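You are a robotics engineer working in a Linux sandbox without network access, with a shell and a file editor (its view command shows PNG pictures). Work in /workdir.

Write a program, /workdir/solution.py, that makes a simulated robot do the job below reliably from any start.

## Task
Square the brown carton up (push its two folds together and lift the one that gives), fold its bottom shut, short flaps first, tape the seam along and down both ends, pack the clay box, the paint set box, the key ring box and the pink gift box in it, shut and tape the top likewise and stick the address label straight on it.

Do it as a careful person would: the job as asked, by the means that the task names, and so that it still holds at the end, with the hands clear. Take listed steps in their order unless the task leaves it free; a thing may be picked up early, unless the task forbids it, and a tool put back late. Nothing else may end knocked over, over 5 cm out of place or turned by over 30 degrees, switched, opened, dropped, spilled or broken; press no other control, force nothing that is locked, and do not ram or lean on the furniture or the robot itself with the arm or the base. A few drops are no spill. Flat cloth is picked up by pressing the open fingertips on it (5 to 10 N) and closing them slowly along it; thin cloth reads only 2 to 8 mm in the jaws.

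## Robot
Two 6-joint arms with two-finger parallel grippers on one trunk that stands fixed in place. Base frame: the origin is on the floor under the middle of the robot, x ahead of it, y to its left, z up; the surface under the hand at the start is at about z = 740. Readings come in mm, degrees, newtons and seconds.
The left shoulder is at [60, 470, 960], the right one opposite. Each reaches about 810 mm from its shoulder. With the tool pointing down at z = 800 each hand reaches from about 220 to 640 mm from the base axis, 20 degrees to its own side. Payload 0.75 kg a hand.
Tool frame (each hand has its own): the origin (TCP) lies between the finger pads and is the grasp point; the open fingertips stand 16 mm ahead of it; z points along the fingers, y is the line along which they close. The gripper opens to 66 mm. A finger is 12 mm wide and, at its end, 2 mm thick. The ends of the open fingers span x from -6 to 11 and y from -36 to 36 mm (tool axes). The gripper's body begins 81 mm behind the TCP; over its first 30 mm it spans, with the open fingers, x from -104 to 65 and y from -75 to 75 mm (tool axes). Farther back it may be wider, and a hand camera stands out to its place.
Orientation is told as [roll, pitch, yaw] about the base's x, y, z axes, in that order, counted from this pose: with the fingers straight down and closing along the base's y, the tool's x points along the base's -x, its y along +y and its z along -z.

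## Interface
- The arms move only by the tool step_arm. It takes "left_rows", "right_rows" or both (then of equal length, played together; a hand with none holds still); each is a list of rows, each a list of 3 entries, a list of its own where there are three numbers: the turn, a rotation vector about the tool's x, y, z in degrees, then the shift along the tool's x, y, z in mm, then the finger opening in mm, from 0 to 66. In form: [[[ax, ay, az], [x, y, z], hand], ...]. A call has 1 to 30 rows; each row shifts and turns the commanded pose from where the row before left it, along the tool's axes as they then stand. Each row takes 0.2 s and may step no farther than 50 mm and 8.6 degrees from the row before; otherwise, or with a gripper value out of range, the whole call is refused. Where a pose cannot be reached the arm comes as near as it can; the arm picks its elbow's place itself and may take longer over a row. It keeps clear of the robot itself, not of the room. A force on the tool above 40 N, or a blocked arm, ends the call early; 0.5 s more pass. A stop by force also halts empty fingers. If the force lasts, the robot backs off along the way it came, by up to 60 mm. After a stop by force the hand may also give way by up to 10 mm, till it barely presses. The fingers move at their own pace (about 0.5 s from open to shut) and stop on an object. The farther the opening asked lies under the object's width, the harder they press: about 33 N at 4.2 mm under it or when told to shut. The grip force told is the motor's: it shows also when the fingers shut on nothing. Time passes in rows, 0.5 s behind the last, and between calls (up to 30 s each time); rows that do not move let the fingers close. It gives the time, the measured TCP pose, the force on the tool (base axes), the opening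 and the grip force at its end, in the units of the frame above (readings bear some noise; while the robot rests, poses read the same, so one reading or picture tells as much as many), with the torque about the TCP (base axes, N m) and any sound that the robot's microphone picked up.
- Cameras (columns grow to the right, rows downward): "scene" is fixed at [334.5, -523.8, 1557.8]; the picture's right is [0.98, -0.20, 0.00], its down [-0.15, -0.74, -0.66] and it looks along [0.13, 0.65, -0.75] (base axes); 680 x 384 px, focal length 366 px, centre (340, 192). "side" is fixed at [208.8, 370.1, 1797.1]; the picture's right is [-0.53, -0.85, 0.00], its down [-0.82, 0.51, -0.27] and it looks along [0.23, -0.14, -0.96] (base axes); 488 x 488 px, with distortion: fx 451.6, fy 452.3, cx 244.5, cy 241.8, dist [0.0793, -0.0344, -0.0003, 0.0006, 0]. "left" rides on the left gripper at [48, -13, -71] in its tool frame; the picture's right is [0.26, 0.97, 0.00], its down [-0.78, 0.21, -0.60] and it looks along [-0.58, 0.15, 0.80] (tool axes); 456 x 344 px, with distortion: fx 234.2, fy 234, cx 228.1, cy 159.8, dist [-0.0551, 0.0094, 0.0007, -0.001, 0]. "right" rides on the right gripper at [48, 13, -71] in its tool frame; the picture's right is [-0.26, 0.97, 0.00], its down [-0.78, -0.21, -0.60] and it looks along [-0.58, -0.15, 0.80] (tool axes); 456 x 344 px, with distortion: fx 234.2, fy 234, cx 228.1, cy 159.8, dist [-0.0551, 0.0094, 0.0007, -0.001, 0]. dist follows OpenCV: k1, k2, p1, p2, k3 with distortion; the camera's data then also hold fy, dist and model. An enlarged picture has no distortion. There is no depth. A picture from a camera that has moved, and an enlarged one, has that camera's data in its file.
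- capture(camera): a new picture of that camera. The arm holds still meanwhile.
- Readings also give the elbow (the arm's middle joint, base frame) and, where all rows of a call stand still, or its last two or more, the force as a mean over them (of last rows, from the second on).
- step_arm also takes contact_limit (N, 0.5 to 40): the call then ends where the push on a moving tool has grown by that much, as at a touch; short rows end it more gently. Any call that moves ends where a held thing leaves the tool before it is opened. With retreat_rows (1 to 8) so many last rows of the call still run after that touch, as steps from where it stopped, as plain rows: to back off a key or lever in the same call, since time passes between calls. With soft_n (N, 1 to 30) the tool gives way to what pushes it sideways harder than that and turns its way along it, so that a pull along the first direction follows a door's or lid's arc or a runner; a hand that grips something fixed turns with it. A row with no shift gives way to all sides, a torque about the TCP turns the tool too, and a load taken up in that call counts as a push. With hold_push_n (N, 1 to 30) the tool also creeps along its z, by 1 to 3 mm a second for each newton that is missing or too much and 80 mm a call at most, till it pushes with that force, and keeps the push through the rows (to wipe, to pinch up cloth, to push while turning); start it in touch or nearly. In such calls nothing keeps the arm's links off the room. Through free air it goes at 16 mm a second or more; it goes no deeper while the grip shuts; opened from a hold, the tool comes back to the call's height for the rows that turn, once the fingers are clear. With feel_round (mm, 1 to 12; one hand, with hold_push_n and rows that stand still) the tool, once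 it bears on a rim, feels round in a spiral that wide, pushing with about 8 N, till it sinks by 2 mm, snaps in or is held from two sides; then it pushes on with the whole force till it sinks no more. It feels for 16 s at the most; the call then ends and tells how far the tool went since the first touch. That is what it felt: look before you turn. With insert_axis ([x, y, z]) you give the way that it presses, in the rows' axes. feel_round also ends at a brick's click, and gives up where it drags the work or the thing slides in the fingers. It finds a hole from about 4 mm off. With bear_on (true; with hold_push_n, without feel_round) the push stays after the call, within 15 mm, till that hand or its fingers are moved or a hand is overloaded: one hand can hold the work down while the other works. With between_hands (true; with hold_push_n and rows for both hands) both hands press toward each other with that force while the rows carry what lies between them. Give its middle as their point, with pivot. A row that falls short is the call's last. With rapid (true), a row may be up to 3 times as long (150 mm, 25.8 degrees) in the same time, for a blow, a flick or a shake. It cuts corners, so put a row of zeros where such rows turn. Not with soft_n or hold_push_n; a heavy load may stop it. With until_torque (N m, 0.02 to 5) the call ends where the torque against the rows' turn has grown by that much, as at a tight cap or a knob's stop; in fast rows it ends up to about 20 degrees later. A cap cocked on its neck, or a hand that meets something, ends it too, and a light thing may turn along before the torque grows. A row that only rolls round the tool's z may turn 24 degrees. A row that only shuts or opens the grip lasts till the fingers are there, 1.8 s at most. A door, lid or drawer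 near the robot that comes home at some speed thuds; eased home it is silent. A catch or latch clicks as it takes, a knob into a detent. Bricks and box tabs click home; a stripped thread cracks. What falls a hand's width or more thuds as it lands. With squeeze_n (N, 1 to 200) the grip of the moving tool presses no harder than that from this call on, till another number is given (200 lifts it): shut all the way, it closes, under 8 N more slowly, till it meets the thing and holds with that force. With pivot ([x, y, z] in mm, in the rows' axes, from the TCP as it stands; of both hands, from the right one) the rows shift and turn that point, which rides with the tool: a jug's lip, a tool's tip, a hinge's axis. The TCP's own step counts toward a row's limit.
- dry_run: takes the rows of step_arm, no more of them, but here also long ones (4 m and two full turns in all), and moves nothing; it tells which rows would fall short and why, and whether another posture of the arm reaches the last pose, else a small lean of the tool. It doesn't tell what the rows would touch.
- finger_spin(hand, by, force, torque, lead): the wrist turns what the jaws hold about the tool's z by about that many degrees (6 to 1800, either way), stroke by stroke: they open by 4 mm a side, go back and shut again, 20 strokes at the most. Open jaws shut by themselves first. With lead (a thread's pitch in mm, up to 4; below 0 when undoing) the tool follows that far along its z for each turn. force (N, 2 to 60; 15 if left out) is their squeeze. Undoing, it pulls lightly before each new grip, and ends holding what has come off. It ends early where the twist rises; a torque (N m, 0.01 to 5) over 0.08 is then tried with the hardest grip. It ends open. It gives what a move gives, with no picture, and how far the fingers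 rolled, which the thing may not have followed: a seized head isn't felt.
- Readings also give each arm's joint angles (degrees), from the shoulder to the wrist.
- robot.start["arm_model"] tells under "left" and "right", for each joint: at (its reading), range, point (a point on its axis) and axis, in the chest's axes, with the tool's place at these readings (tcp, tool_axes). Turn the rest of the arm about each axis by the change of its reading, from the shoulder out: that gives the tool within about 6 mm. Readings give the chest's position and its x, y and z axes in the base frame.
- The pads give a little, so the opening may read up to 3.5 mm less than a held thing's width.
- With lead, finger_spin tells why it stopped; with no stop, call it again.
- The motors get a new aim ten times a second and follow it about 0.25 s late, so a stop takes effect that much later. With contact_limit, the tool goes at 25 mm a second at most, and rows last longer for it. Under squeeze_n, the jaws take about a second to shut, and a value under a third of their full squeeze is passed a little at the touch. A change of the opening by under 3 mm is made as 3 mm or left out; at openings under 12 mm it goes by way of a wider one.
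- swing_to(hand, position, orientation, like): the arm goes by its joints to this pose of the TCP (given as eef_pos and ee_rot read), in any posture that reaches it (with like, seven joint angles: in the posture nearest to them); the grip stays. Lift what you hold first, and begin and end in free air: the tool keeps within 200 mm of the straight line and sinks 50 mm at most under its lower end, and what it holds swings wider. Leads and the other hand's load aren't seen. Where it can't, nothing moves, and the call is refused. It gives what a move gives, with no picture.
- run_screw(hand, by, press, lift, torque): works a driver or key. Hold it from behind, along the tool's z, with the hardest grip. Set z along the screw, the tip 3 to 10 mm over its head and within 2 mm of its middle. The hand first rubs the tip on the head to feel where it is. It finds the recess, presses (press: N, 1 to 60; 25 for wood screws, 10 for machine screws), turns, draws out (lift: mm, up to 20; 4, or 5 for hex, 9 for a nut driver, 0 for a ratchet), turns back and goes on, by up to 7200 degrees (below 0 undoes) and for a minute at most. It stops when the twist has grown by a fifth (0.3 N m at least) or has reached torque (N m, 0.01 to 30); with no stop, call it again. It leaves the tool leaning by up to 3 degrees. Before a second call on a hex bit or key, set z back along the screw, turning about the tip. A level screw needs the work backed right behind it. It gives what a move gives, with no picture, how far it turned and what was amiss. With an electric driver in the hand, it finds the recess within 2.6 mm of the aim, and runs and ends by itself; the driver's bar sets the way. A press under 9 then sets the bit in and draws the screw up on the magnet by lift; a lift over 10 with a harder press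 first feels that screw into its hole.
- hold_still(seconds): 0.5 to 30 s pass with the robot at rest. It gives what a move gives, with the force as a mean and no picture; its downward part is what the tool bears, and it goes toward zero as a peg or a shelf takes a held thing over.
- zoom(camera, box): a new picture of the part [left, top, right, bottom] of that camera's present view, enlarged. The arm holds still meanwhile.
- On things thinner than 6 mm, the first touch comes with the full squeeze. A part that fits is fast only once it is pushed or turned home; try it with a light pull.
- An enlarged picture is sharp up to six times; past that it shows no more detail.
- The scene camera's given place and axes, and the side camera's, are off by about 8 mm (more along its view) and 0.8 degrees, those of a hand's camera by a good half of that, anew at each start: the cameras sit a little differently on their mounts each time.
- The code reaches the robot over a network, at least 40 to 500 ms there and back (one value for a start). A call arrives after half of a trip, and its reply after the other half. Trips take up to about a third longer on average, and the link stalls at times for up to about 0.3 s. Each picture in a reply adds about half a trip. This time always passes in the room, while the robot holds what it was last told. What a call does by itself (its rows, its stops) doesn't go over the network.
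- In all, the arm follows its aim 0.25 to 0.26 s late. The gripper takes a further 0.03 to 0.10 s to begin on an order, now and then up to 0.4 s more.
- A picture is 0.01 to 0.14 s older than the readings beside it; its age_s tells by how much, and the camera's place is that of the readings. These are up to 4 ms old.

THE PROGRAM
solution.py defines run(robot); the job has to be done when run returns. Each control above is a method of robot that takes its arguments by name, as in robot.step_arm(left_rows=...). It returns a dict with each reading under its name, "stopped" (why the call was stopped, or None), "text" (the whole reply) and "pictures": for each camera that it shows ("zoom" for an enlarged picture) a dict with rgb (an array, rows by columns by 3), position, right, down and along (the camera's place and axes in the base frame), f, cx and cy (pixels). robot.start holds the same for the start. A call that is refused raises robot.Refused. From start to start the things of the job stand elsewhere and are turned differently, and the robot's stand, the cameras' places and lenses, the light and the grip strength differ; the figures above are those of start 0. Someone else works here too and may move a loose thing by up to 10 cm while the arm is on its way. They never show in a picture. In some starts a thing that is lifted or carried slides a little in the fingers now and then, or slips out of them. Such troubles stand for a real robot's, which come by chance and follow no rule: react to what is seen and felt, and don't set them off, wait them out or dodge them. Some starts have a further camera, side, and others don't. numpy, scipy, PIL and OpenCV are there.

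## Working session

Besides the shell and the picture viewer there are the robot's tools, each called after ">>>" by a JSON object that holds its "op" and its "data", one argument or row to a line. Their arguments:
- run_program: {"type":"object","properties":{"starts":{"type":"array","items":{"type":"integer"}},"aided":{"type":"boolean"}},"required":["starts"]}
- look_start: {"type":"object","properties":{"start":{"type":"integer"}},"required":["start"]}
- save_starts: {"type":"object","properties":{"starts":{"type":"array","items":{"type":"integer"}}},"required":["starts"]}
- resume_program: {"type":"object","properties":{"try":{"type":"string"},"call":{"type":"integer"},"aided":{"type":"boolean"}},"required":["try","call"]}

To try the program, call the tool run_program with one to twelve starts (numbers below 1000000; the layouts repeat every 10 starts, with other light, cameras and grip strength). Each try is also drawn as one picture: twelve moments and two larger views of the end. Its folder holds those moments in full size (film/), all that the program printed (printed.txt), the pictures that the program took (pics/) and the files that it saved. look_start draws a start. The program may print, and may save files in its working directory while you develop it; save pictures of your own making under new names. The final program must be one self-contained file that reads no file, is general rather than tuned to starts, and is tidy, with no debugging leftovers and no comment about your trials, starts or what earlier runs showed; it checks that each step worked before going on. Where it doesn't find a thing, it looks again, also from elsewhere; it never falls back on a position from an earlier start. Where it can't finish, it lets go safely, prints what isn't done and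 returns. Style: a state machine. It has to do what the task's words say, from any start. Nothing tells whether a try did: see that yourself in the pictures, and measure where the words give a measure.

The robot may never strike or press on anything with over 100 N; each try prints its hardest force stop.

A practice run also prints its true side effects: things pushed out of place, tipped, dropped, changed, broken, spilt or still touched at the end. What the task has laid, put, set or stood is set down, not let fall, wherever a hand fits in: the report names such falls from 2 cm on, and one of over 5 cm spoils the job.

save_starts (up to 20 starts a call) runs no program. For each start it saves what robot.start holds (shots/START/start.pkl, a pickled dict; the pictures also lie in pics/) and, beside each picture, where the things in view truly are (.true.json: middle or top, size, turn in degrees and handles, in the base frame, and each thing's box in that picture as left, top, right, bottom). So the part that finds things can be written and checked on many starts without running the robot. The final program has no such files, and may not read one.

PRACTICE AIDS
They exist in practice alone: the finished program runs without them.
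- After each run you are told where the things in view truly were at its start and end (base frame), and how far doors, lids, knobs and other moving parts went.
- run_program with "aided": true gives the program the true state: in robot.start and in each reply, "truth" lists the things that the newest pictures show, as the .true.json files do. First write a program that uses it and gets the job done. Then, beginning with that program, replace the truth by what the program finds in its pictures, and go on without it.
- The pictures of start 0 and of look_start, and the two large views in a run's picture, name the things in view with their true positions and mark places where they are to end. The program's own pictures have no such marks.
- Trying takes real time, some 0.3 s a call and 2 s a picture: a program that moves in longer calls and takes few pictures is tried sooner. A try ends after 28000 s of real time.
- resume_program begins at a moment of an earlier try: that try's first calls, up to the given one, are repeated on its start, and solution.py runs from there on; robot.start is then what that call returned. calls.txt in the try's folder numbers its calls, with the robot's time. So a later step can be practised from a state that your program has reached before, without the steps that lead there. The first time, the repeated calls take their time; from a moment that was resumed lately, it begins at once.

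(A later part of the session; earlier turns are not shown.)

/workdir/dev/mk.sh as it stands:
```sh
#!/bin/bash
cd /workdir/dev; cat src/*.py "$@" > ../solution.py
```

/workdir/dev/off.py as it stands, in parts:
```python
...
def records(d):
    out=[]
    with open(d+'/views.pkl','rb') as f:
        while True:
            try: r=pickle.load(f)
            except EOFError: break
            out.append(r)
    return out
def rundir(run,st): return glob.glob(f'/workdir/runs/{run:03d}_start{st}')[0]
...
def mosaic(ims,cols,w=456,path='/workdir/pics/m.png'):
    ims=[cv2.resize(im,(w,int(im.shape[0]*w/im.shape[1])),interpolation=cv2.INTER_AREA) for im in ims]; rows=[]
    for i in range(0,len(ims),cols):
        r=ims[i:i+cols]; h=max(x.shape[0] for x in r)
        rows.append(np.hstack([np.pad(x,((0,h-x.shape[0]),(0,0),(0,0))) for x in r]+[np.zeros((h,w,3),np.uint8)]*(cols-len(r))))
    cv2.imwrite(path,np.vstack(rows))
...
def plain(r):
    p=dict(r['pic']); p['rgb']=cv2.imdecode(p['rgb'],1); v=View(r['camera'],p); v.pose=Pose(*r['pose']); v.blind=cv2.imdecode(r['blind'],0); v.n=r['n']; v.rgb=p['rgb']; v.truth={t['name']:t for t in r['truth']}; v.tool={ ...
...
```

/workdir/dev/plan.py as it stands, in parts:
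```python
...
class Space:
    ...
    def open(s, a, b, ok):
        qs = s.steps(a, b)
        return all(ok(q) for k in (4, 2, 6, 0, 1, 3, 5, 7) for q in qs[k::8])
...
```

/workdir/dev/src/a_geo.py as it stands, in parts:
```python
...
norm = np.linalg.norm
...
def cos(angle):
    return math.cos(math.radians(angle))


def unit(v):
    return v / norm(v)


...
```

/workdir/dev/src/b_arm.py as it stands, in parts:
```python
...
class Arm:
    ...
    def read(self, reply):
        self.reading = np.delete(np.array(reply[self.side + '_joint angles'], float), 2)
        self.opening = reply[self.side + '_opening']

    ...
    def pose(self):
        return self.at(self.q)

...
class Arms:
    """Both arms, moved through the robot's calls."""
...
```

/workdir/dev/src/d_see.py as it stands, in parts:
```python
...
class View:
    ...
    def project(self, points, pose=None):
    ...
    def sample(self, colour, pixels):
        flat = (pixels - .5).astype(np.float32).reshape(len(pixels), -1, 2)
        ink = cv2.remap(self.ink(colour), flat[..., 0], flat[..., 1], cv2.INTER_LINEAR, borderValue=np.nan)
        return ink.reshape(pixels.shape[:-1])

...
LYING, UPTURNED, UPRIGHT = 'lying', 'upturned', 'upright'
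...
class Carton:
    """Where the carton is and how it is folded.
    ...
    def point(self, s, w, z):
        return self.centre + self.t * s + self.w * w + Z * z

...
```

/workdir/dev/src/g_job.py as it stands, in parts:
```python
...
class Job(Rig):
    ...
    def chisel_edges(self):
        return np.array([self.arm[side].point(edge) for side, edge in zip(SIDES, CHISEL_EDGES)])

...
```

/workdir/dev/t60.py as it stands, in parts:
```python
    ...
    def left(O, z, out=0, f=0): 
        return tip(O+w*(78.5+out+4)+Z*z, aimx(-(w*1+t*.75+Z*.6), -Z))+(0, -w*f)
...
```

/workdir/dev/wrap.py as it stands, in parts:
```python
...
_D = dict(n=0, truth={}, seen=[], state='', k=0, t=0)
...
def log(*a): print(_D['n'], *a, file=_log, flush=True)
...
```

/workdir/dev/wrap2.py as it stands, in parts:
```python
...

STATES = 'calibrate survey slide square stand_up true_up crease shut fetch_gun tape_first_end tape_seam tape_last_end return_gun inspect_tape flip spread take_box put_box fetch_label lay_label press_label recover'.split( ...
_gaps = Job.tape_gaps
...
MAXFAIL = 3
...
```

```bash
cd /workdir/runs; grep -h '!!' 102_start3[2368]/log.txt | sed 's/: the force.*measured one//' | cut -c1-200; sed -n '/^79 /,$p' 102_start36/log.txt | grep -v NOTE | cut -c1-150 | grep -vE "L1847|!!" | sed -n '3,50p'; for s in 30 31 34 35 37 39; do grep -E "table_error|L1404|L1386" 102_start$s/log.txt | head -3| cut -c1-150; done
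```

```text
97 !! step_arm Stopped stopped in row 8 (left hand) [('l', array([345.2, 187.3, 753.4])), ('r', array([ 346.6, -152.7,  856.4]))]
157 !! step_arm Stopped stopped in row 8 (left hand) [('l', array([340.6, 197.3, 753.8])), ('r', array([ 338.5, -142.8,  848. ]))]
91 !! step_arm Stopped stopped in row 7 (left hand) [('l', array([340.3, 213. , 753. ])), ('r', array([ 342.7, -125.7,  850.9]))]
97 !! step_arm Stopped stopped in row 7 (left hand) [('l', array([324. , 198.7, 754.1])), ('r', array([ 329.2, -141.2,  852.2]))]
121 !! step_arm Stopped stopped in row 1 (left hand) [('l', array([349.7, 252.1, 764.3])), ('r', array([ 323.2, -107.2,  792.7]))]
147 !! step_arm Stopped stopped in row 1 (left hand) [('l', array([350.5, 254. , 764.7])), ('r', array([ 323.3, -107.7,  792.3]))]
173 !! step_arm Stopped stopped in row 1 (left hand) [('l', array([351.4, 252.2, 764.4])), ('r', array([ 323.3, -107.5,  792.1]))]
102 !! step_arm Stopped stopped in row 6 (left hand) [('l', array([345.5, 205.3, 754.1])), ('r', array([ 337.9, -139.6,  845.7]))]
85    truth C[347.0, 100.0, 742.0] y-90.0 t0 fbf=0 Bw=178 lw=2
85 STATE square t 169.4 tries 0
88   L1375 l e[-0.3  0.5 -0.1] o0.0 F[-1  2  3] q[133  25] r e[ 0.2 -0.1  0.9] o65.9 F[1 2 4] q[113  31]
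89   L1376 l e[-0.3  1.   1.8] o0.0 F[-9 10 19] q[133  25] r e[-0.2  0.2  2.2] o65.9 F[-2 -2 11] q[113  29]
90   L1379 l e[-0.   1.7 -0.4] o0.0 F[-6  5 10] q[133  25] r e[1.2 0.8 0.6] o65.9 F[-5 -6  2] q[113  30]
91   L1380 l e[ 0.3  1.7 -0.4] o0.0 F[-7  7 11] q[132  25] r e[-0.3 -1.  -1.9] o65.9 F[2 1 2] q[113  30]
92   L1380 l e[ 1.1  0.5 -0.2] o0.0 F[-4  7 12] q[132  24] r e[1.1 0.9 0.6] o65.9 F[ 1  1 -5] q[113  30]
93   L1380 l e[ 1.   0.6 -0.2] o0.0 F[-4  8 12] q[132  24] r e[1.2 0.7 1. ] o65.9 F[ 6  6 -6] q[113  30]
94   L1381 l e[ 1.4  3.5 -0.1] o0.0 F[-2 10  5] q[132  24] r e[-1.5  1.8  0.9] o65.9 F[-3 -9  3] q[111  31]
95   L1384 l e[ 0.3 -2.4 -0.1] o0.0 F[ 3 13  0] q[132  24] r e[-2.6  1.4  0.2] o65.9 F[ 8 -5 -6] q[112  30]
96   L1386 l e[-1.7 -3.3 -0.4] o0.0 F[ 3 13  1] q[132  24] r e[-2.7  1.   0.6] o65.9 F[ 6 -7 -1] q[115  32]
96    table_error [-1.6 -1.5]
97   L1404 l e[0. 0. 0.] o0.0 F[ 2 -1 -1] q[128  24] r e[0. 0. 0.] o65.9 F[-3 -6  3] q[119  34]
97 FAILED square Stopped('stopped in row 7 (left hand): the force on the tool passed its limit at 40 N (the readings are from after the stop); the com
97 STATE recover t 198.8 tries 0
105 STATE slide t 214.8 tries 0
111    fit 4 [369.5 127.7  85.9  10.    0.    0.    0.    0. ] doubt [0.3 0.3 0.1 0.2] share 0.46 244
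117    fit 8 [369.5 127.7  86.    9.9   0.    0.    0.    0. ] doubt [0.2 0.2 0.1 0.1] share 0.52 589
117    truth C[369.0, 127.0, 742.0] y-94.0 t0 rbf=0 Bw=169 rw=10 fbf=0 lbf=0 rtf=0 Btf=0 lw=10
117 STATE square t 229.8 tries 1
120   L1400 l e[-0.1 -1.9  7.7] o0.0 F[-12  10  29] q[128  31] r e[0.2 0.4 0.4] o65.9 F[1 0 4] q[108  33]
121   L1401 l e[0. 0. 0.] o0.0 F[-5  1  4] q[128  32]
121 FAILED square Stopped('stopped in row 1 (left hand): the force on the tool passed its limit at 41 N (the readings are from after the stop); the co
121 STATE recover t 243.6 tries 0
131 STATE slide t 261.9 tries 0
137    fit 4 [369.5 128.3  86.    9.7   0.    0.    0.    0. ] doubt [0.3 0.3 0.1 0.2] share 0.49 284
143    fit 8 [369.5 127.9  86.    9.8   0.    0.    0.    0. ] doubt [0.2 0.2 0.1 0.1] share 0.54 634
143    truth C[369.0, 127.0, 742.0] y-94.0 t0 rbf=0 Bw=169 rw=10 lbf=0 fbf=0 Btf=0 rtf=0 lw=10
143 STATE square t 277.6 tries 2
146   L1400 l e[ 0.2 -0.2  8.2] o0.0 F[-12   9  29] q[128  32] r e[ 0.3 -2.  -0.1] o65.9 F[2 1 4] q[108  33]
147   L1401 l e[0. 0. 0.] o0.0 F[1 0 3] q[128  32] r e[0. 0. 0.] o65.9 F[-2 -1  0] q[108  32]
147 FAILED square Stopped('stopped in row 1 (left hand): the force on the tool passed its limit at 45 N (the readings are from after the stop); the co
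147 STATE recover t 291.5 tries 0
157 STATE slide t 309.6 tries 0
163    fit 4 [369.6 128.3  86.1   9.7   0.    0.    0.    0. ] doubt [0.3 0.2 0.1 0.2] share 0.47 269
169    fit 8 [369.6 128.   86.    9.8   0.    0.    0.    0. ] doubt [0.2 0.2 0.1 0.1] share 0.53 617
169    truth C[369.0, 127.0, 742.0] y-94.0 t0 rbf=0 Bw=169 rw=10 lbf=0 fbf=0 Btf=0 rtf=0 lw=10
169 STATE square t 325.0 tries 3
172   L1400 l e[-0.1 -1.7  8.1] o0.0 F[-15  12  31] q[128  32] r e[-0.   0.  -0.1] o65.9 F[2 2 3] q[108  33]
173   L1401 l e[0. 0. 0.] o0.0 F[ 1 -1  2] q[128  32]
173 FAILED square Stopped('stopped in row 1 (left hand): the force on the tool passed its limit at 40 N (the readings are from after the stop); the co
173 STATE recover t 339.1 tries 0
174 END C[369.0, 127.0, 742.0] y-94.0 t0 clay box[436.0, 283.0, 765.0] y179.0 t0 paint set[441.0, 363.0, 763.0] y172.0 t0 key ring [446.0, 443.0, 761.
175 END C[369.0, 127.0, 742.0] y-94.0 t0 clay box[436.0, 283.0, 765.0] y179.0 t0 paint set[441.0, 363.0, 763.0] y172.0 t0 key ring [446.0, 443.0, 761.
92   L1386 l e[-2.1 -3.  -1. ] o0.0 F[ 3 13  1] q[111  35] r e[-1.  -1.3 -2.1] o66.1 F[  5 -11  -1] q[103  36]
92    table_error [-2.1 -1.3]
94   L1404 l e[ 7.2  9.8 -0.8] o0.0 F[ 0 12  6] q[117  33] r e[ 9.8 -9.3  2.6] o65.4 F[ -9 -17  18] q[101  40]
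89   L1386 l e[-3.  -1.1 -0.5] o0.0 F[ 3 12 -1] q[125  27] r e[-3.   1.5 -0.1] o66.1 F[ 8 -7 -3] q[108  36]
89    table_error [-2.  -1.7]
91   L1404 l e[ 8.9 10.7 -0.9] o0.0 F[-2 14  9] q[116  34] r e[ 7.9 -9.1  2.8] o65.5 F[ -8 -18  19] q[102  40]
89   L1386 l e[-3.1 -1.  -0.2] o0.0 F[ 8 12  0] q[111  36] r e[-4.1  1.3  0.5] o66.1 F[ 7 -8 -1] q[105  36]
89    table_error [-2.5 -1.3]
91   L1404 l e[ 6.6 11.3 -0.4] o0.0 F[-2 12  7] q[116  33] r e[  6.  -10.    2.8] o65.3 F[-12 -20  19] q[104  40]
91   L1386 l e[-1.1 -0.7 -1. ] o0.0 F[ 4 13 -1] q[118  30] r e[-4.1  1.6 -0.5] o65.9 F[10 -7 -1] q[103  40]
91    table_error [-2.3 -1. ]
93   L1404 l e[ 7.5 13.9 -1.1] o0.0 F[ 0 11  3] q[106  36] r e[ 5.8 -6.8  1.5] o65.2 F[-10 -14  16] q[94 45]
101   L1386 l e[-2.8 -1.1 -0.2] o0.0 F[ 5 14  1] q[113  36] r e[-2.7  1.7 -0.3] o66.1 F[ 5 -9  0] q[109  33]
101    table_error [-1.3 -0.7]
103   L1404 l e[ 8.1 12.7 -1. ] o0.0 F[ 1 13  3] q[113  35] r e[ 6.  -7.6  1.2] o65.0 F[ -9 -16  16] q[99 42]
90   L1386 l e[-2.3 -1.7 -0.2] o0.0 F[ 7 13  1] q[109  37] r e[-2.8  1.5  0.4] o65.9 F[ 8 -6 -1] q[106  34]
90    table_error [-2.3 -0.8]
92   L1404 l e[ 3.5  9.7 -0.6] o0.0 F[-3 14 11] q[116  34] r e[ 7.  -8.3  2.5] o65.5 F[ -9 -18  18] q[103  40]
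```

View /workdir/runs/102_start36/film.png

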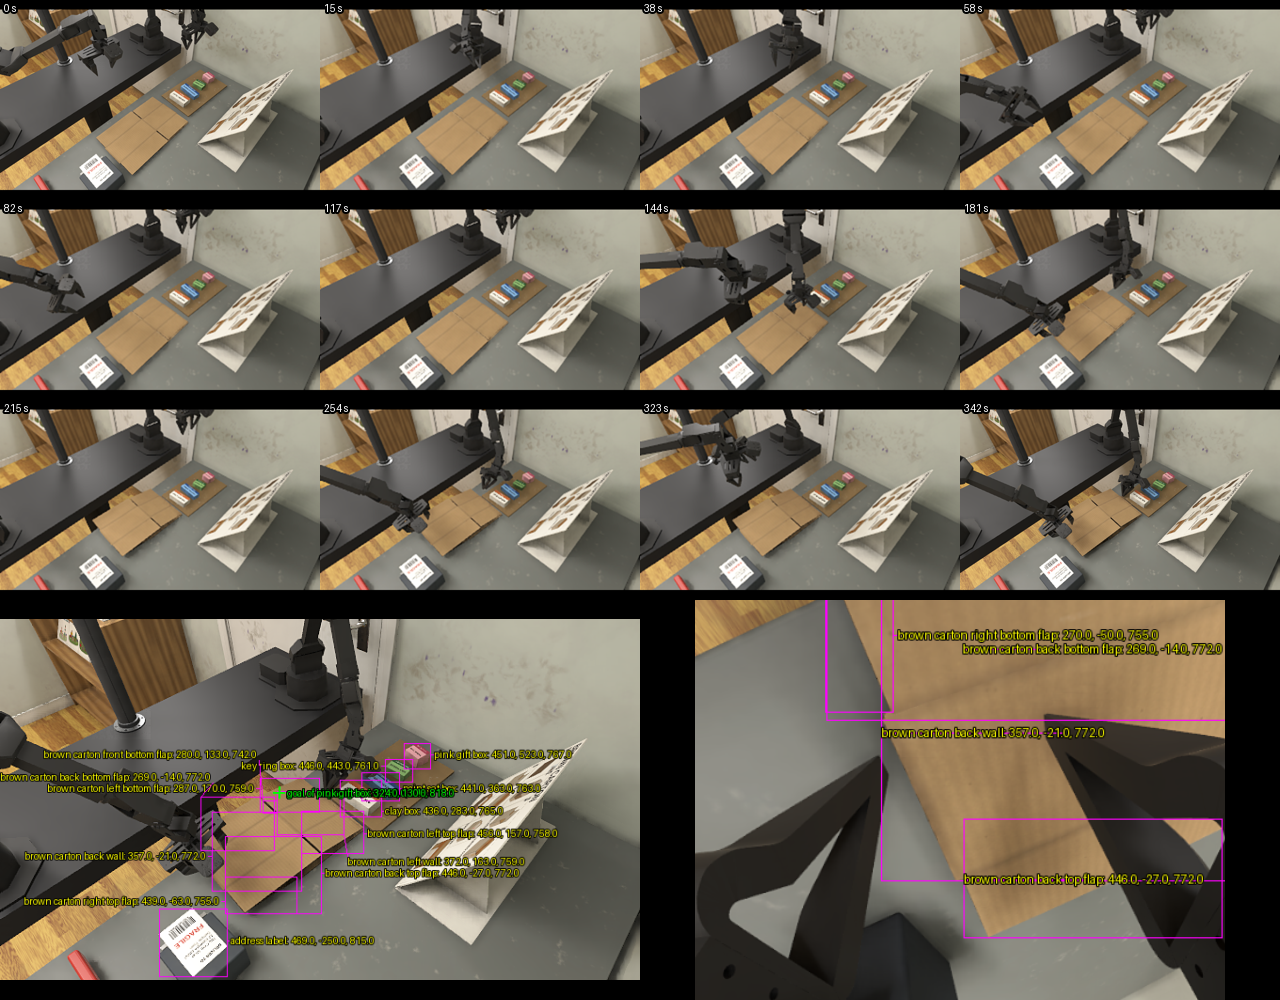

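```bash
cd /workdir/dev; cat > /tmp/x.py <<'EOF'

STOP='stand_up'; MAXFAIL=0
_p2=Arms.play
def _slow(s,paths,**k):
    n=max(map(len,paths.values()))
    if _D['state']=='square' and len(paths)==2 and n>28:
        for i in range(0,14,2): _p2(s,{h:p[i:i+2] for h,p in paths.items()}); log('   tip',s.chisel_edges()[0],'T',s.reply['left_wrist_torque'],'dq',s.left.q-s.left.posture)
        raise _Halt
    else: _p2(s,paths,**k)
Arms.play=_slow
EOF
./mk.sh wrap.py wrap2.py /tmp/x.py
```

```text
(no output)
```

>>> {"op": "resume_program", "data": {
  "try": "102_start36",
  "call": 85,
  "aided": true
}}

```text
start 36: the program ran to its end; ended at 203 s after 19 calls; force stops 1, the hardest at 40 N; side effects: carton right is still touched; carton back is still touched; carton left is still touched; picture: runs/103_start36/film.png
truly, at the start (base frame, mm): brown carton middle [430.0, 100.0, 742.0], turned -90.0 degrees; clay box middle [433.0, 285.0, 765.0], turned 179.0 degrees; brown carton inside top [385.0, 100.0, 818.0], turned -90.0 degrees; paint set box middle [439.0, 364.0, 763.0], turned 172.0 degrees; key ring box middle [445.0, 444.0, 761.0], turned -178.0 degrees; pink gift box middle [451.0, 524.0, 767.0], turned 169.0 degrees; address label middle [469.0, -250.0, 815.0], turned -90.0 degrees; order ware board middle [447.0, 404.0, 744.0], turned 176.0 degrees; brown carton back bottom flap middle [341.0, -50.0, 751.0], turned to 0.0 degrees (shut 90.0, open 0.0); brown carton back wall middle [430.0, -50.0, 751.0], turned to 178.0 degrees (shut 90.0, open 0.0); brown carton front bottom flap middle [341.0, 100.0, 742.0], turned to 0.0 degrees (shut 90.0, open 0.0); brown carton left bottom flap middle [345.0, 135.0, 748.0],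 turned to 0.0 degrees (shut 90.0, open 0.0); door lever middle [89.0, 671.0, 1021.0], turned to -0.0 degrees (shut 0.0, open 40.0); brown carton left wall middle [430.0, 135.0, 748.0], turned to 2.0 degrees (shut 90.0, open 0.0); brown carton back top flap middle [519.0, -50.0, 751.0], turned to 0.0 degrees (shut 90.0, open 0.0); brown carton front top flap middle [519.0, 100.0, 742.0], turned to 0.0 degrees (shut 90.0, open 0.0)
truly, at the end (base frame, mm): brown carton middle [363.0, 67.0, 746.0], turned -91.0 degrees; clay box middle [433.0, 285.0, 765.0], turned 179.0 degrees; brown carton inside top [319.0, 71.0, 823.0], turned -91.0 degrees; paint set box middle [439.0, 364.0, 763.0], turned 172.0 degrees; key ring box middle [445.0, 444.0, 761.0], turned -178.0 degrees; pink gift box middle [451.0, 524.0, 767.0], turned 169.0 degrees; address label middle [469.0, -250.0, 815.0], turned -90.0 degrees; brown carton left wall middle [364.0, 115.0, 785.0], turned to 29.2 degrees (shut 90.0, open 0.0); brown carton right wall middle [361.0, -107.0, 791.0], turned to 29.2 degrees (shut 90.0, open 0.0); brown carton left bottom flap middle [279.0, 116.0, 785.0], turned to 0.0 degrees (shut 90.0, open 0.0); brown carton back wall middle [362.0, -60.0, 829.0], turned to 150.8 degrees (shut 90.0, open 0.0); brown carton right bottom flap middle [276.0, -106.0, 791.0], turned to -0.0 degrees (shut 90.0, open 0.0); brown carton back bottom flap middle [273.0, -59.0, 829.0], turned to 0.0 degrees (shut 90.0, open 0.0); brown carton front bottom flap middle [274.0, 68.0, 747.0], turned to 0.1 degrees (shut 90.0, open 0.0); brown carton left top flap middle [449.0, 113.0, 785.0], turned to 0.0 degrees (shut 90.0, open 0.0); brown carton right top flap middle [446.0, -108.0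, 790.0], turned to -0.0 degrees (shut 90.0, open 0.0)
truly, parts that move: brown carton back bottom flap turns from 90 (shut) to 0 (open) degrees: 0 at the start, 0 to 0 on the way, 0 at the end; brown carton back wall turns from 90 (shut) to 0 (open) degrees: 178 at the start, 146.5 to 178 on the way, 150.8 at the end; brown carton front bottom flap turns from 90 (shut) to 0 (open) degrees: 0 at the start, 0 to 0.1 on the way, 0.1 at the end; brown carton left bottom flap turns from 90 (shut) to 0 (open) degrees: 0 at the start, 0 to 0 on the way, 0 at the end; door lever turns from 0 (shut) to 40 (open) degrees: -0 at the start, -0 to -0 on the way, -0 at the end; brown carton left wall turns from 90 (shut) to 0 (open) degrees: 2 at the start, 2 to 33.5 on the way, 29.2 at the end; brown carton back top flap turns from 90 (shut) to 0 (open) degrees: 0 at the start, 0 to 0 on the way, 0 at the end; brown carton front top flap turns from 90 (shut) to 0 (open) degrees: 0 at the start, 0 to 0.3 on the way, 0.3 at the end
square: stopped in row 2 (left hand): the force on the tool passed its limit at 40 N (the readings are from after the stop); the commanded pose is now the measured one
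ended in recover
```

```bash
cd /workdir/runs; d=$(ls -d 1*_start* | tail -1); tail -22 $d/log.txt | cut -c1-170; for s in 34 37; do echo == $s; sed -n '/STATE tape_seam/,$p' 102_start$s/log.txt | tac | sed '/STATE tape_seam/q' | tac | grep -vE "NOTE heard|  L" | cut -c1-200 | grep -vE "END" | awk 'NR<12 || /!!|NOTE|FAILED/ {print; next} {b[NR]=$0} /!!/{print b[NR-1]}' | head -18; done
```

```text
88   L1375 l e[-0.3  0.6 -0.3] o0.0 F[-1  1  4] q[133  25] r e[0.7 0.6 0.5] o65.9 F[0 1 4] q[113  31]
89   L1376 l e[-1.6  1.2  1.6] o0.0 F[-10   9  20] q[133  25] r e[0.3 0.9 2.3] o65.9 F[ 0  0 10] q[113  29]
90   L1379 l e[-0.2  1.5 -0.4] o0.0 F[-6  4  7] q[133  25] r e[-0.4 -1.4 -0.5] o65.9 F[-4 -5  4] q[113  31]
91   L1380 l e[ 0.2  1.1 -0.2] o0.0 F[-2  6  8] q[133  25] r e[ 1.6  0.7 -0.4] o65.9 F[2 1 3] q[113  29]
92   L1380 l e[ 0.1 -0.1  0. ] o0.0 F[-2  3  6] q[133  25] r e[-0.9  0.4 -0.8] o65.9 F[-2 -1  1] q[113  30]
93   L1380 r e[-1.2  0.2 -0.9] o65.9 F[-1 -1  2] q[113  30]
94   L1381 l e[ 1.4  5.7 -0. ] o0.0 F[-9 17 19] q[132  24] r e[-2.6  3.2  0.5] o65.9 F[-5 -9  5] q[111  31]
95   L1384 l e[ 0.3 -0.8 -0.3] o0.0 F[ 6 12  1] q[132  24] r e[-0.5  2.7  0.3] o65.9 F[ 8 -5 -4] q[112  30]
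96   L1386 l e[-2.  -2.3 -0. ] o0.0 F[ 6 11 -1] q[132  24] r e[-2.   1.9 -0. ] o65.9 F[ 6 -6 -2] q[115  32]
96    table_error [-1.8 -1.5]
97   L1404 l e[-5.7 -0.4 -0.6] o0.0 F[-6 18  9] q[131  25] r e[-4.1  3.8  0. ] o65.9 F[ 6 -3 -3] q[116  32]
97    tip [313.5 203.4 741.1] T [0.24, -0.16, 0.05] dq [ 0.4 -0.1  0.5 -0.1  0.4 -0.1]
98   L1404 l e[-4.9  0.7 -1.1] o0.0 F[-8 18 12] q[128  25] r e[-5.2  5.3  1.7] o65.9 F[ 5 -2 -2] q[118  33]
98    tip [320.7 191.9 740.6] T [-0.03, 0.2, -0.18] dq [-0.   0.1  0.3 -0.4  0.8 -0.4]
99   L1404 l e[-4.6  2.9 -1. ] o0.0 F[-11  22  17] q[126  25] r e[-6.2  4.8 -0.2] o65.9 F[ 7  2 -4] q[120  35]
99    tip [327.6 181.7 740.7] T [0.12, 0.03, -0.03] dq [-0.3 -0.1  0.6 -0.1  0.7 -0.6]
100 !! step_arm Stopped stopped in row 2 (left hand): the force on the tool passed its limit at 40 N (the readings are from after the stop); the commanded pose is now the
100   L1404 l e[0. 0. 0.] o0.0 F[ 2 -1  1] q[124  25] r e[0. 0. 0.] o65.9 F[-4 -7  2] q[120  36]
100 FAILED square Stopped('stopped in row 2 (left hand): the force on the tool passed its limit at 40 N (the readings are from after the stop); the commanded pose is now 
100 STATE recover t 199.3 tries 0
101 END C[363.0, 67.0, 746.0] y-91.0 t2 clay box[433.0, 285.0, 765.0] y179.0 t0 paint set[439.0, 364.0, 763.0] y172.0 t0 key ring [445.0, 444.0, 761.0] y-178.0 t0 pink gi
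102 END C[363.0, 67.0, 746.0] y-91.0 t2 clay box[433.0, 285.0, 765.0] y179.0 t0 paint set[439.0, 364.0, 763.0] y172.0 t0 key ring [445.0, 444.0, 761.0] y-178.0 t0 pink gi
== 34
426 STATE tape_seam t 846.2 tries 0
427    fit 1 [ 84.3  -5.6 -10.    0. ] doubt [0.1 0.1 0.1 0.1] share 0.61 110
428    grasp [ 84.3  -5.6 -10.    0. ] true [ 83.7  -6.4 -13.8   1.2   3.3] o 21.8 grip 21.0
429       roller s -100 w 0 z 11 aim [-97.   9.   0.] push 8.0 F 0.4 give 0.0 dq [-0.2 -0.3 -0.8] o 21.8  RIP
430       roller s -22 w 3 z 13 aim [-14.   11.2   0. ] push 12.0 F 0.5 give 0.0 dq [-0.2  0.1 -2.2] o 21.8  RIP
433       roller s 106 w -2 z 9 aim [110.   11.2  27. ] push 12.0 F 0.1 give 0.0 dq [-0.   0.1 -0.8] o 22.1  RIP
434       roller s 105 w -2 z 9 aim [105.   11.2  38.8] push 4.6 F 0.1 give 0.0 dq [-0.  -0.1  0.6] o 22.0  
438       roller s 140 w -1 z 31 aim [140.  30.  60.] push 0.0 F 0.0 give 0.0 dq [-0.  -0.4  0.4] o 21.8  
438 STATE tape_last_end t 882.4 tries 0
439       roller s 142 w -0 z -10 aim [143. -11.  69.] push 0.0 F 0.3 give 0.0 dq [-0.1 -0.4  0.3] o 21.8  
440       roller s 127 w -0 z -14 aim [128.  -12.2  69. ] push 2.0 F 1.9 give -0.0 dq [-0.   0.5 -0.4] o 21.8  
453 !! step_arm Stopped out of reach [('l', array([436.3, -16.9, 859.7])), ('r', array([260.3,  96.1, 903.3]))]
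453   NOTE right hand out of reach, approached as far as the arm can: row 9 (row 9: the arm would meet the robot's body; short by 3.0 mm and 0.0 degrees)
453 FAILED tape_last_end Stopped('out of reach') 
466 FAILED return_gun Unreachable('the right hand cannot reach [ 399. -415.  779.]') 
473 FAILED return_gun Unreachable('the right hand cannot reach [ 399. -415.  779.]') 
480 FAILED return_gun Unreachable('the right hand cannot reach [ 399. -415.  779.]') 
== 37
441 STATE tape_seam t 1007.0 tries 0
442    fit 1 [ 81.8  -3.5 -12.6   0. ] doubt [0.1 0.1 0.1 0.1] share 0.72 136
443    grasp [ 81.8  -3.5 -12.6   0. ] true [ 81.7  -1.1 -16.5   0.5   4.1] o 21.8 grip 21.0
444       roller s -99 w 1 z 9 aim [-97.   9.   0.] push 8.0 F 0.5 give 0.0 dq [-0.2  0.2  1.1] o 21.8  RIP
445       roller s -23 w 0 z 9 aim [-14.    9.3   0. ] push 12.0 F 0.5 give 0.0 dq [-0.2  0.1 -1.8] o 21.8  RIP
448       roller s 104 w -0 z 7 aim [110.    9.3  27. ] push 12.0 F 1.3 give 0.0 dq [-0.6  0.2 -0.8] o 22.4  RIP
449       roller s 103 w 0 z 8 aim [105.    9.3  38.8] push 4.6 F 0.7 give 0.0 dq [-0.3  0.2 -0.2] o 22.0  
453       roller s 139 w -1 z 31 aim [140.  30.  60.] push 0.0 F 0.1 give 0.0 dq [-0.1 -0.1  0.1] o 21.8  
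453 STATE tape_last_end t 1046.9 tries 0
454       roller s 141 w 0 z -9 aim [143. -11.  69.] push 0.0 F 0.5 give 0.0 dq [-0.2 -0.4  0.2] o 21.8  
455       roller s 121 w 2 z -14 aim [128.  -12.9  69. ] push 2.0 F 0.5 give -0.0 dq [-0.6  0.6 -0.7] o 21.8  
468 !! step_arm Stopped out of reach [('l', array([438.8, -14. , 861.1])), ('r', array([265.9,  92.5, 900.6]))]
468   NOTE right hand out of reach, approached as far as the arm can: row 4 (row 4: the arm would meet the robot's body; short by 3.0 mm and 0.0 degrees)
468 FAILED tape_last_end Stopped('out of reach') 
481 FAILED return_gun Unreachable('the right hand cannot reach [ 420. -430.  764.]') 
488 FAILED return_gun Unreachable('the right hand cannot reach [ 420. -430.  764.]') 
495 FAILED return_gun Unreachable('the right hand cannot reach [ 420. -430.  764.]') 
```

```bash
cd /workdir/runs; tac 102_start35/log.txt | sed '/STATE tape_first_end/q' | tac | grep -vE "NOTE heard|END" | sed 's/: the force.*measured one//' | cut -c1-170 | head -56
```

```text
399 STATE tape_first_end t 795.1 tries 0
400   L1595 r e[-0.4 -0.2  2.3] o22.0 F[-12  -2  -4] q[ 82 -40]
401    fit 1 [ 80.5 -10.3 -12.2   0. ] doubt [0.4 0.6 1.  0.1] share 0.70 147
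402    grasp [ 80.5 -10.3 -12.2   0. ] true [ 80.9  -6.5 -10.5   0.3   4.7] o 22.0 grip 30.8
403   L1581 r e[-0.2  1.3  4.2] o21.6 F[-17   0   1] q[ 58 -57]
403       roller s -142 w 0 z -43 aim [-143.  -47.  -54.] push 0.0 F 0.1 give 0.0 dq [ 0.1 -0.2  0.3] o 21.6  
404   L1583 r e[ -1.5  -0.1 -15. ] o21.6 F[ 29   2 -20] q[ 63 -56]
404       roller s -125 w -2 z -62 aim [-128.   -50.9  -54. ] push 2.0 F 2.0 give 0.0 dq [ 0.   1.5 -0. ] o 21.6  
405   L1585 r e[ -0.9  -1.3 -12.6] o22.0 F[ 28  -1 -18] q[ 64 -56]
405       roller s -123 w -2 z -61 aim [-124.   -50.9  -54. ] push 6.3 F 6.5 give 0.0 dq [-0.1  1.2 -0.2] o 22.0  RIP
406   L1585 r e[-2.1  2.7 -6.3] o22.0 F[ 20  -1 -14] q[ 64 -56]
406       roller s -122 w -1 z -54 aim [-124.5  -47.3  -54. ] push 6.3 F 5.8 give 0.0 dq [ 0.2  0.6 -0.7] o 22.0  
407   L1585 r e[-1.1  2.1 -5.8] o22.0 F[ 22  -1 -14] q[ 64 -56]
407       roller s -122 w -1 z -52 aim [-123.4  -45.5  -54. ] push 6.3 F 6.0 give 0.0 dq [ 0.1  0.7 -0.6] o 22.0  
408   L1585 r e[-1.8  2.8 -5.4] o22.0 F[  7  -2 -12] q[ 64 -56]
408       roller s -122 w -1 z -49 aim [-122.8  -39.7  -55. ] push 6.3 F 5.8 give 0.0 dq [ 0.2  0.5 -1.5] o 22.0  
409   L1585 r e[-2.7  3.7 -5.5] o22.3 F[  9  -3 -12] q[ 64 -57]
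409       roller s -119 w -2 z -43 aim [-121.7  -33.8  -56. ] push 6.3 F 5.6 give 0.0 dq [ 0.3  0.5 -1.2] o 22.3  
410   L1585 r e[-2.6  3.7 -7.4] o22.7 F[ 12  -2 -13] q[ 64 -57]
410       roller s -119 w -1 z -41 aim [-120.4  -27.3  -57. ] push 6.3 F 5.5 give 1.3 dq [ 0.3  0.5 -2.1] o 22.7  RIP
411   L1585 r e[-1.4  3.8 -4.4] o23.8 F[  7  -2 -11] q[ 63 -57]
411       roller s -118 w -1 z -30 aim [-118.8  -19.9  -58. ] push 6.3 F 5.6 give 2.9 dq [ 0.3  0.6 -1.6] o 23.8  
412   L1585 r e[ 0.8 -1.2 -4.5] o24.1 F[ 15  -3 -13] q[ 63 -58]
412       roller s -123 w -0 z -25 aim [-117.5  -11.7  -59. ] push 6.3 F 6.5 give 7.6 dq [-0.1  0.5 -2.8] o 24.1  RIP
413   L1585 r e[ 1.  -2.5 -2.1] o24.1 F[-6 -4 -2] q[ 62 -58]
413       roller s -124 w -0 z -18 aim [-118.    -6.3  -60. ] push 6.3 F 6.8 give 8.8 dq [-0.2  0.3 -3.1] o 24.1  
414   L1585 r e[ 0.7 -1.7  1.2] o24.1 F[-6 -4 -2] q[ 62 -58]
414       roller s -124 w 0 z -11 aim [-119.    -2.6  -61. ] push 6.3 F 6.6 give 8.8 dq [-0.2 -0.1 -2.8] o 24.1  RIP
415   L1585 r e[ 0.5 -1.   3.3] o24.1 F[-11  -5   1] q[ 61 -59]
415       roller s -124 w 1 z -5 aim [-119.7    0.4  -62. ] push 6.3 F 6.5 give 8.8 dq [-0.1 -0.2 -2.6] o 24.1  
416   L1589 r e[ 1.1 -1.4  5.4] o24.5 F[ 1 -1 -1] q[ 61 -59]
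416       roller s -122 w -0 z 4 aim [-120.2   -1.3  -62. ] push 1.0 F 1.4 give 8.8 dq [-0.2 -0.3  0.5] o 24.5  
417   L1590 r e[-0.8  1.2  3.9] o24.1 F[-18  -2   1] q[ 55 -59]
417       roller s -136 w -0 z 3 aim [-138.    -1.3  -62. ] push 0.0 F 0.2 give 10.5 dq [ 0.1 -0.5  0.5] o 24.1  
418 !! step_arm Stopped stopped in row 4 (right hand) [('l', array([423.6,   5.6, 863.2])), ('r', array([ 705.5, -236.3,  890. ]))]
418   L1599 r e[0. 0. 0.] o23.8 F[-13  -1   0] q[ 59 -59]
418 FAILED tape_first_end Stopped('stopped in row 4 (right hand)') 
418 STATE recover t 818.5 tries 0
419 !! step_arm Stopped stopped in row 4 (right hand) [('l', array([423.7,   4.9, 864.8])), ('r', array([ 716. , -249.2,  887.6]))]
419   L1842 r e[0. 0. 0.] o23.4 F[-2  0 -2] q[ 54 -58]
419 FAILED recover Stopped('stopped in row 4 (right hand)') 
419 STATE recover t 818.5 tries 1
420 !! step_arm Stopped stopped in row 4 (right hand) [('l', array([423.7,   4.7, 865.7])), ('r', array([ 721.8, -259.8,  880.6]))]
420   L1842 r e[0. 0. 0.] o22.3 F[ 0  0 -3] q[ 50 -59]
420 FAILED recover Stopped('stopped in row 4 (right hand)') 
420 STATE recover t 818.5 tries 2
421 !! step_arm Stopped stopped in row 4 (right hand) [('l', array([423.6,   5. , 865.6])), ('r', array([ 728.6, -272.1,  874.9]))]
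421   L1842 r e[0. 0. 0.] o22.3 F[ 0  1 -3] q[ 45 -59]
421 FAILED recover Stopped('stopped in row 4 (right hand)') 
421 STATE recover t 818.5 tries 3
```

```bash
cd /workdir/runs; for s in 30 31 32 33 34 35 37 38 39; do echo -n "$s: "; grep -E "L1590" 102_start$s/log.txt | awk '{printf "%s | ", $0}' | sed 's/ *[0-9]*   L1590 r//g' | cut -c1-260; echo; done; for s in 30 31 32 33 34 35 37 38 39; do echo "$s: $(awk '/STATE/{if(st!="")printf "%s ",n; st=""; if($3~/tape_first|tape_seam|tape_last/){st=$3;n=0}} /NOTE heard/{n+=gsub(/rip/,"rip")} /gaps/{printf "gaps%s | ",$3}' 102_start$s/log.txt)"; done; grep -h "grasp" 102_start3*/log.txt | cut -c1-110 | awk '{$1="";print}' | awk 'NR%2==1' | head -20
```

```text
30:  e[-1.6  1.   3.7] o23.8 F[-11  -1  -1] q[ 81 -54] | e[ 1.2 -1.3  4.6] o23.7 F[  2 -12  -2] q[ 83 -54] | e[ 0.1 -0.2  5.2] o23.7 F[-14  -1   1] q[ 66 -59] | e[1.5 0.6 3.4] o23.0 F[  0 -11   1] q[ 86 -55] | 

31:  e[-2.8  0.6  3.4] o22.8 F[-12  -2  -2] q[ 81 -54] | e[-0.4 -1.6  4. ] o22.8 F[  0 -13  -2] q[ 78 -55] | e[0.2 0.6 4.8] o23.1 F[-14  -2   1] q[ 69 -58] | e[ 2.5 -2.   2.9] o22.4 F[  0 -12   1] q[ 86 -55] | 

32:  e[-1.3 -0.1  3.4] o22.3 F[-14  -1  -1] q[ 83 -54] | e[-0.5 -3.2  3.4] o22.0 F[  1 -13  -1] q[ 82 -55] | e[-2.5  1.3  3.7] o21.8 F[-15  -2   0] q[ 73 -57] | e[-1.7 -1.5  4. ] o21.8 F[  1 -12   1] q[ 89 -56] | 

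33:  e[-2.4  1.4  1.3] o23.0 F[-11  -1  -2] q[ 81 -56] | e[ 0.9 -2.6  1.4] o22.2 F[  0 -13  -1] q[ 89 -55] | e[-0.8  0.8  3.2] o22.6 F[-16   0   1] q[ 69 -59] | e[ 0.6 -2.1  1.2] o22.0 F[  0 -11   1] q[ 91 -56] | 

34:  e[-1.4  1.1  0.8] o23.8 F[-13   0   0] q[ 81 -56] | e[ 0.2 -0.8 10.2] o24.3 F[  2 -11   4] q[ 85 -57] | e[-0.9 -1.8  3.7] o25.1 F[-14  -2   2] q[ 70 -60] | e[0. 0. 0.] o24.0 F[  2 -10   6] q[101 -60] | 

35:  e[-2.1  0.5  3.8] o23.0 F[-14  -1  -2] q[ 71 -54] | e[ 1.1 -1.3  3.1] o23.4 F[  0 -13  -2] q[ 81 -53] | e[-0.8  1.2  3.9] o24.1 F[-18  -2   1] q[ 55 -59] | 

37:  e[-1.4 -0.4  3.7] o21.8 F[-13  -1   0] q[ 81 -56] | e[ 3.   0.4 10.2] o24.5 F[  1 -12   1] q[ 80 -57] | e[0.5 0.  3.7] o21.8 F[-13  -1   1] q[ 64 -59] | e[0. 0. 0.] o24.4 F[-1 -8  7] q[102 -58] | 

38:  e[-1.   0.8  2.1] o23.7 F[-11  -2  -1] q[ 83 -52] | e[ 2.5 -0.5  4. ] o23.1 F[  0 -14  -2] q[ 74 -55] | e[-1.3  2.3  4.5] o23.3 F[-14  -1   2] q[ 68 -57] | e[2.2 0.4 3.9] o22.3 F[  0 -11   0] q[ 87 -55] | 

39:  e[-2.   1.8  2.8] o24.2 F[-12  -1  -1] q[ 85 -54] | e[ 0.7 -1.4  3.2] o22.6 F[  1 -12   0] q[ 79 -56] | e[-0.6  0.8  4.3] o23.0 F[-14  -2   0] q[ 69 -59] | e[ 0.  -2.9  3. ] o21.8 F[  1 -11   1] q[ 87 -55] | 

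30: 3 10 3 gaps0 | 3 9 4 gaps0 | 
31: 3 10 3 gaps0 | 3 10 4 gaps0 | 
32: 3 10 3 gaps0 | 3 9 3 gaps0 | 
33: 3 10 3 gaps0 | 3 9 3 gaps0 | 
34: 2 10 4 gaps0 | 3 10 3 
35: 3 10 3 gaps0 | 4 
37: 4 9 3 gaps0 | 7 10 3 
38: 3 10 3 gaps0 | 3 9 3 gaps0 | 
39: 3 10 2 gaps0 | 3 10 4 gaps0 | 
 grasp [84.4 -8.2 -8.9 0. ] true [ 83.6 -3.9 -12.8 0. 5.3] o 21.8 grip 27.7
 grasp [ 82.2 -4.4 -12.4 0. ] true [ 82.3 -0.7 -14. 0.2 5.6] o 21.8 grip 28.2
 grasp [82.3 -6.9 -9.6 0. ] true [ 82.5 -1.2 -15.3 0.3 2.1] o 21.7 grip 32.6
 grasp [ 81.9 -6.6 -11.2 0. ] true [ 81.4 -0.1 -18.4 0.6 1. ] o 21.7 grip 33.3
 grasp [ 82.6 -7.7 -11.3 0. ] true [ 82.4 -3.8 -12.9 0.3 4. ] o 21.8 grip 29.3
 grasp [ 84.3 -6. -12.3 0. ] true [ 84.4 -0.9 -11.7 -0.5 3.4] o 21.8 grip 32.6
 grasp [ 84.2 -7.4 -11.4 0. ] true [ 83.8 -1.4 -12.6 -0.5 0.6] o 21.7 grip 30.8
 grasp [ 83.5 -7.3 -14.6 0. ] true [ 83.8 -0.2 -10.9 0.3 1.3] o 21.7 grip 30.9
 grasp [82.1 -7.1 -9.2 0. ] true [ 81.4 -3.3 -12.6 0.5 4.2] o 21.8 grip 21.2
 grasp [ 82.2 -5.6 -10. 0. ] true [ 82.3 -1.1 -12.2 0.3 4.3] o 21.8 grip 21.0
 grasp [ 81.9 -6. -12.8 0. ] true [ 82.4 -2.2 -11. -0.4 3.9] o 21.6 grip 31.0
 grasp [ 80.5 -10.3 -12.2 0. ] true [ 80.9 -6.5 -10.5 0.3 4.7] o 22.0 grip 30.8
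 grasp [ 80.9 -2.2 -10.2 0. ] true [ 80. -0.5 -16.7 0.3 4. ] o 21.8 grip 21.4
 grasp [ 81.8 -3.5 -12.6 0. ] true [ 81.7 -1.1 -16.5 0.5 4.1] o 21.8 grip 21.0
 grasp [ 83. -6.8 -13.7 0. ] true [ 84. -3.8 -21. 0.9 1.2] o 21.6 grip 29.1
 grasp [ 83.5 -8.6 -13.1 0. ] true [ 84.5 -4.2 -20.2 1.7 1.6] o 21.6 grip 29.2
 grasp [ 83.4 -5.6 -11.2 0. ] true [ 82.2 -9.8 -11.2 0.5 4.3] o 21.8 grip 32.4
 grasp [ 81.2 -6.4 -12.3 0. ] true [ 81.6 -4.5 -11.2 0.6 3.1] o 21.8 grip 33.2
```

```bash
cd /workdir/dev; cat > insp.py <<'EOF'
"""rectified pictures of the tape at each inspection: python insp.py RUN starts..."""
exec(open('/workdir/dev/off.py').read())
import re
rows=[]
for st in sys.argv[2:]:
    d=rundir(int(sys.argv[1]),int(st)); R=[r for r in records(d) if r['state']=='inspect_tape']; L=open(d+'/log.txt').read().split('\n')
    groups=[]
    for r in R:
        if not groups or r['n']-groups[-1][-1]['n']>8: groups.append([])
        groups[-1].append(r)
    row=[]
    for g in groups[-2:] if len(groups)>2 else groups:
        n0,n1=g[0]['n'],g[-1]['n']; fs=[l for l in L if ' fit ' in l and n0<=int(l.split()[0])<=n1 and len(l.split('[')[1].split(']')[0].split())==8]
        if not fs: continue
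        x=[float(v) for v in fs[-1].split('[')[1].split(']')[0].split()]; nf=int(fs[-1].split()[0])
        up=any('STATE flip' in l and int(l.split()[0])<n0 for l in L); c=Carton(UPRIGHT if up else UPTURNED,*x)
        V=[plain(r) for r in g if r['n']>nf]
        def rect(P,out):
            best=None
            for v in V:
                px=v.project(P); ok=np.isfinite(v.sample(brightness,px)).mean(); m=P.reshape(-1,3).mean(0); sc=ok**3*(unit(v.pose.p-m)@out)*v.focus[0]/norm(v.pose.p-m)
                if best is None or sc>best[0]: best=(sc,cv2.remap(v.rgb[...,::-1],*(px-.5).astype(np.float32).transpose(2,0,1),cv2.INTER_LINEAR))
            return best[1]
        w=np.arange(-45,46.)[:,None,None]
        a=rect(c.point(-113.5+w*cos(c.skew)*-1,w,c.top-np.arange(80,0,-1.)[None,:,None]),-c.t); b=rect(c.point(np.arange(-113,114.)[None,:,None],w,c.top),Z); e=rect(c.point(113.5+w*cos(c.skew)*-1,w,c.top-np.arange(0,80.)[None,:,None]),c.t)
        im=np.ascontiguousarray(np.pad(np.hstack([a,b,e]),((2,2),(4,4),(0,0)))); cv2.putText(im,f'{st} {"top" if up else "bot"}',(5,12),0,.4,(255,255,255),1); row.append(im)
    rows+=row+[np.zeros((95,395,3),np.uint8)]*(2-len(row))
mosaic(rows,4 if len(rows)>8 else 2,395 if len(rows)>8 else 600)
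EOF
python insp.py 102 30 31 32 33 34 35 37 38 39
```

```text
(no output)
```

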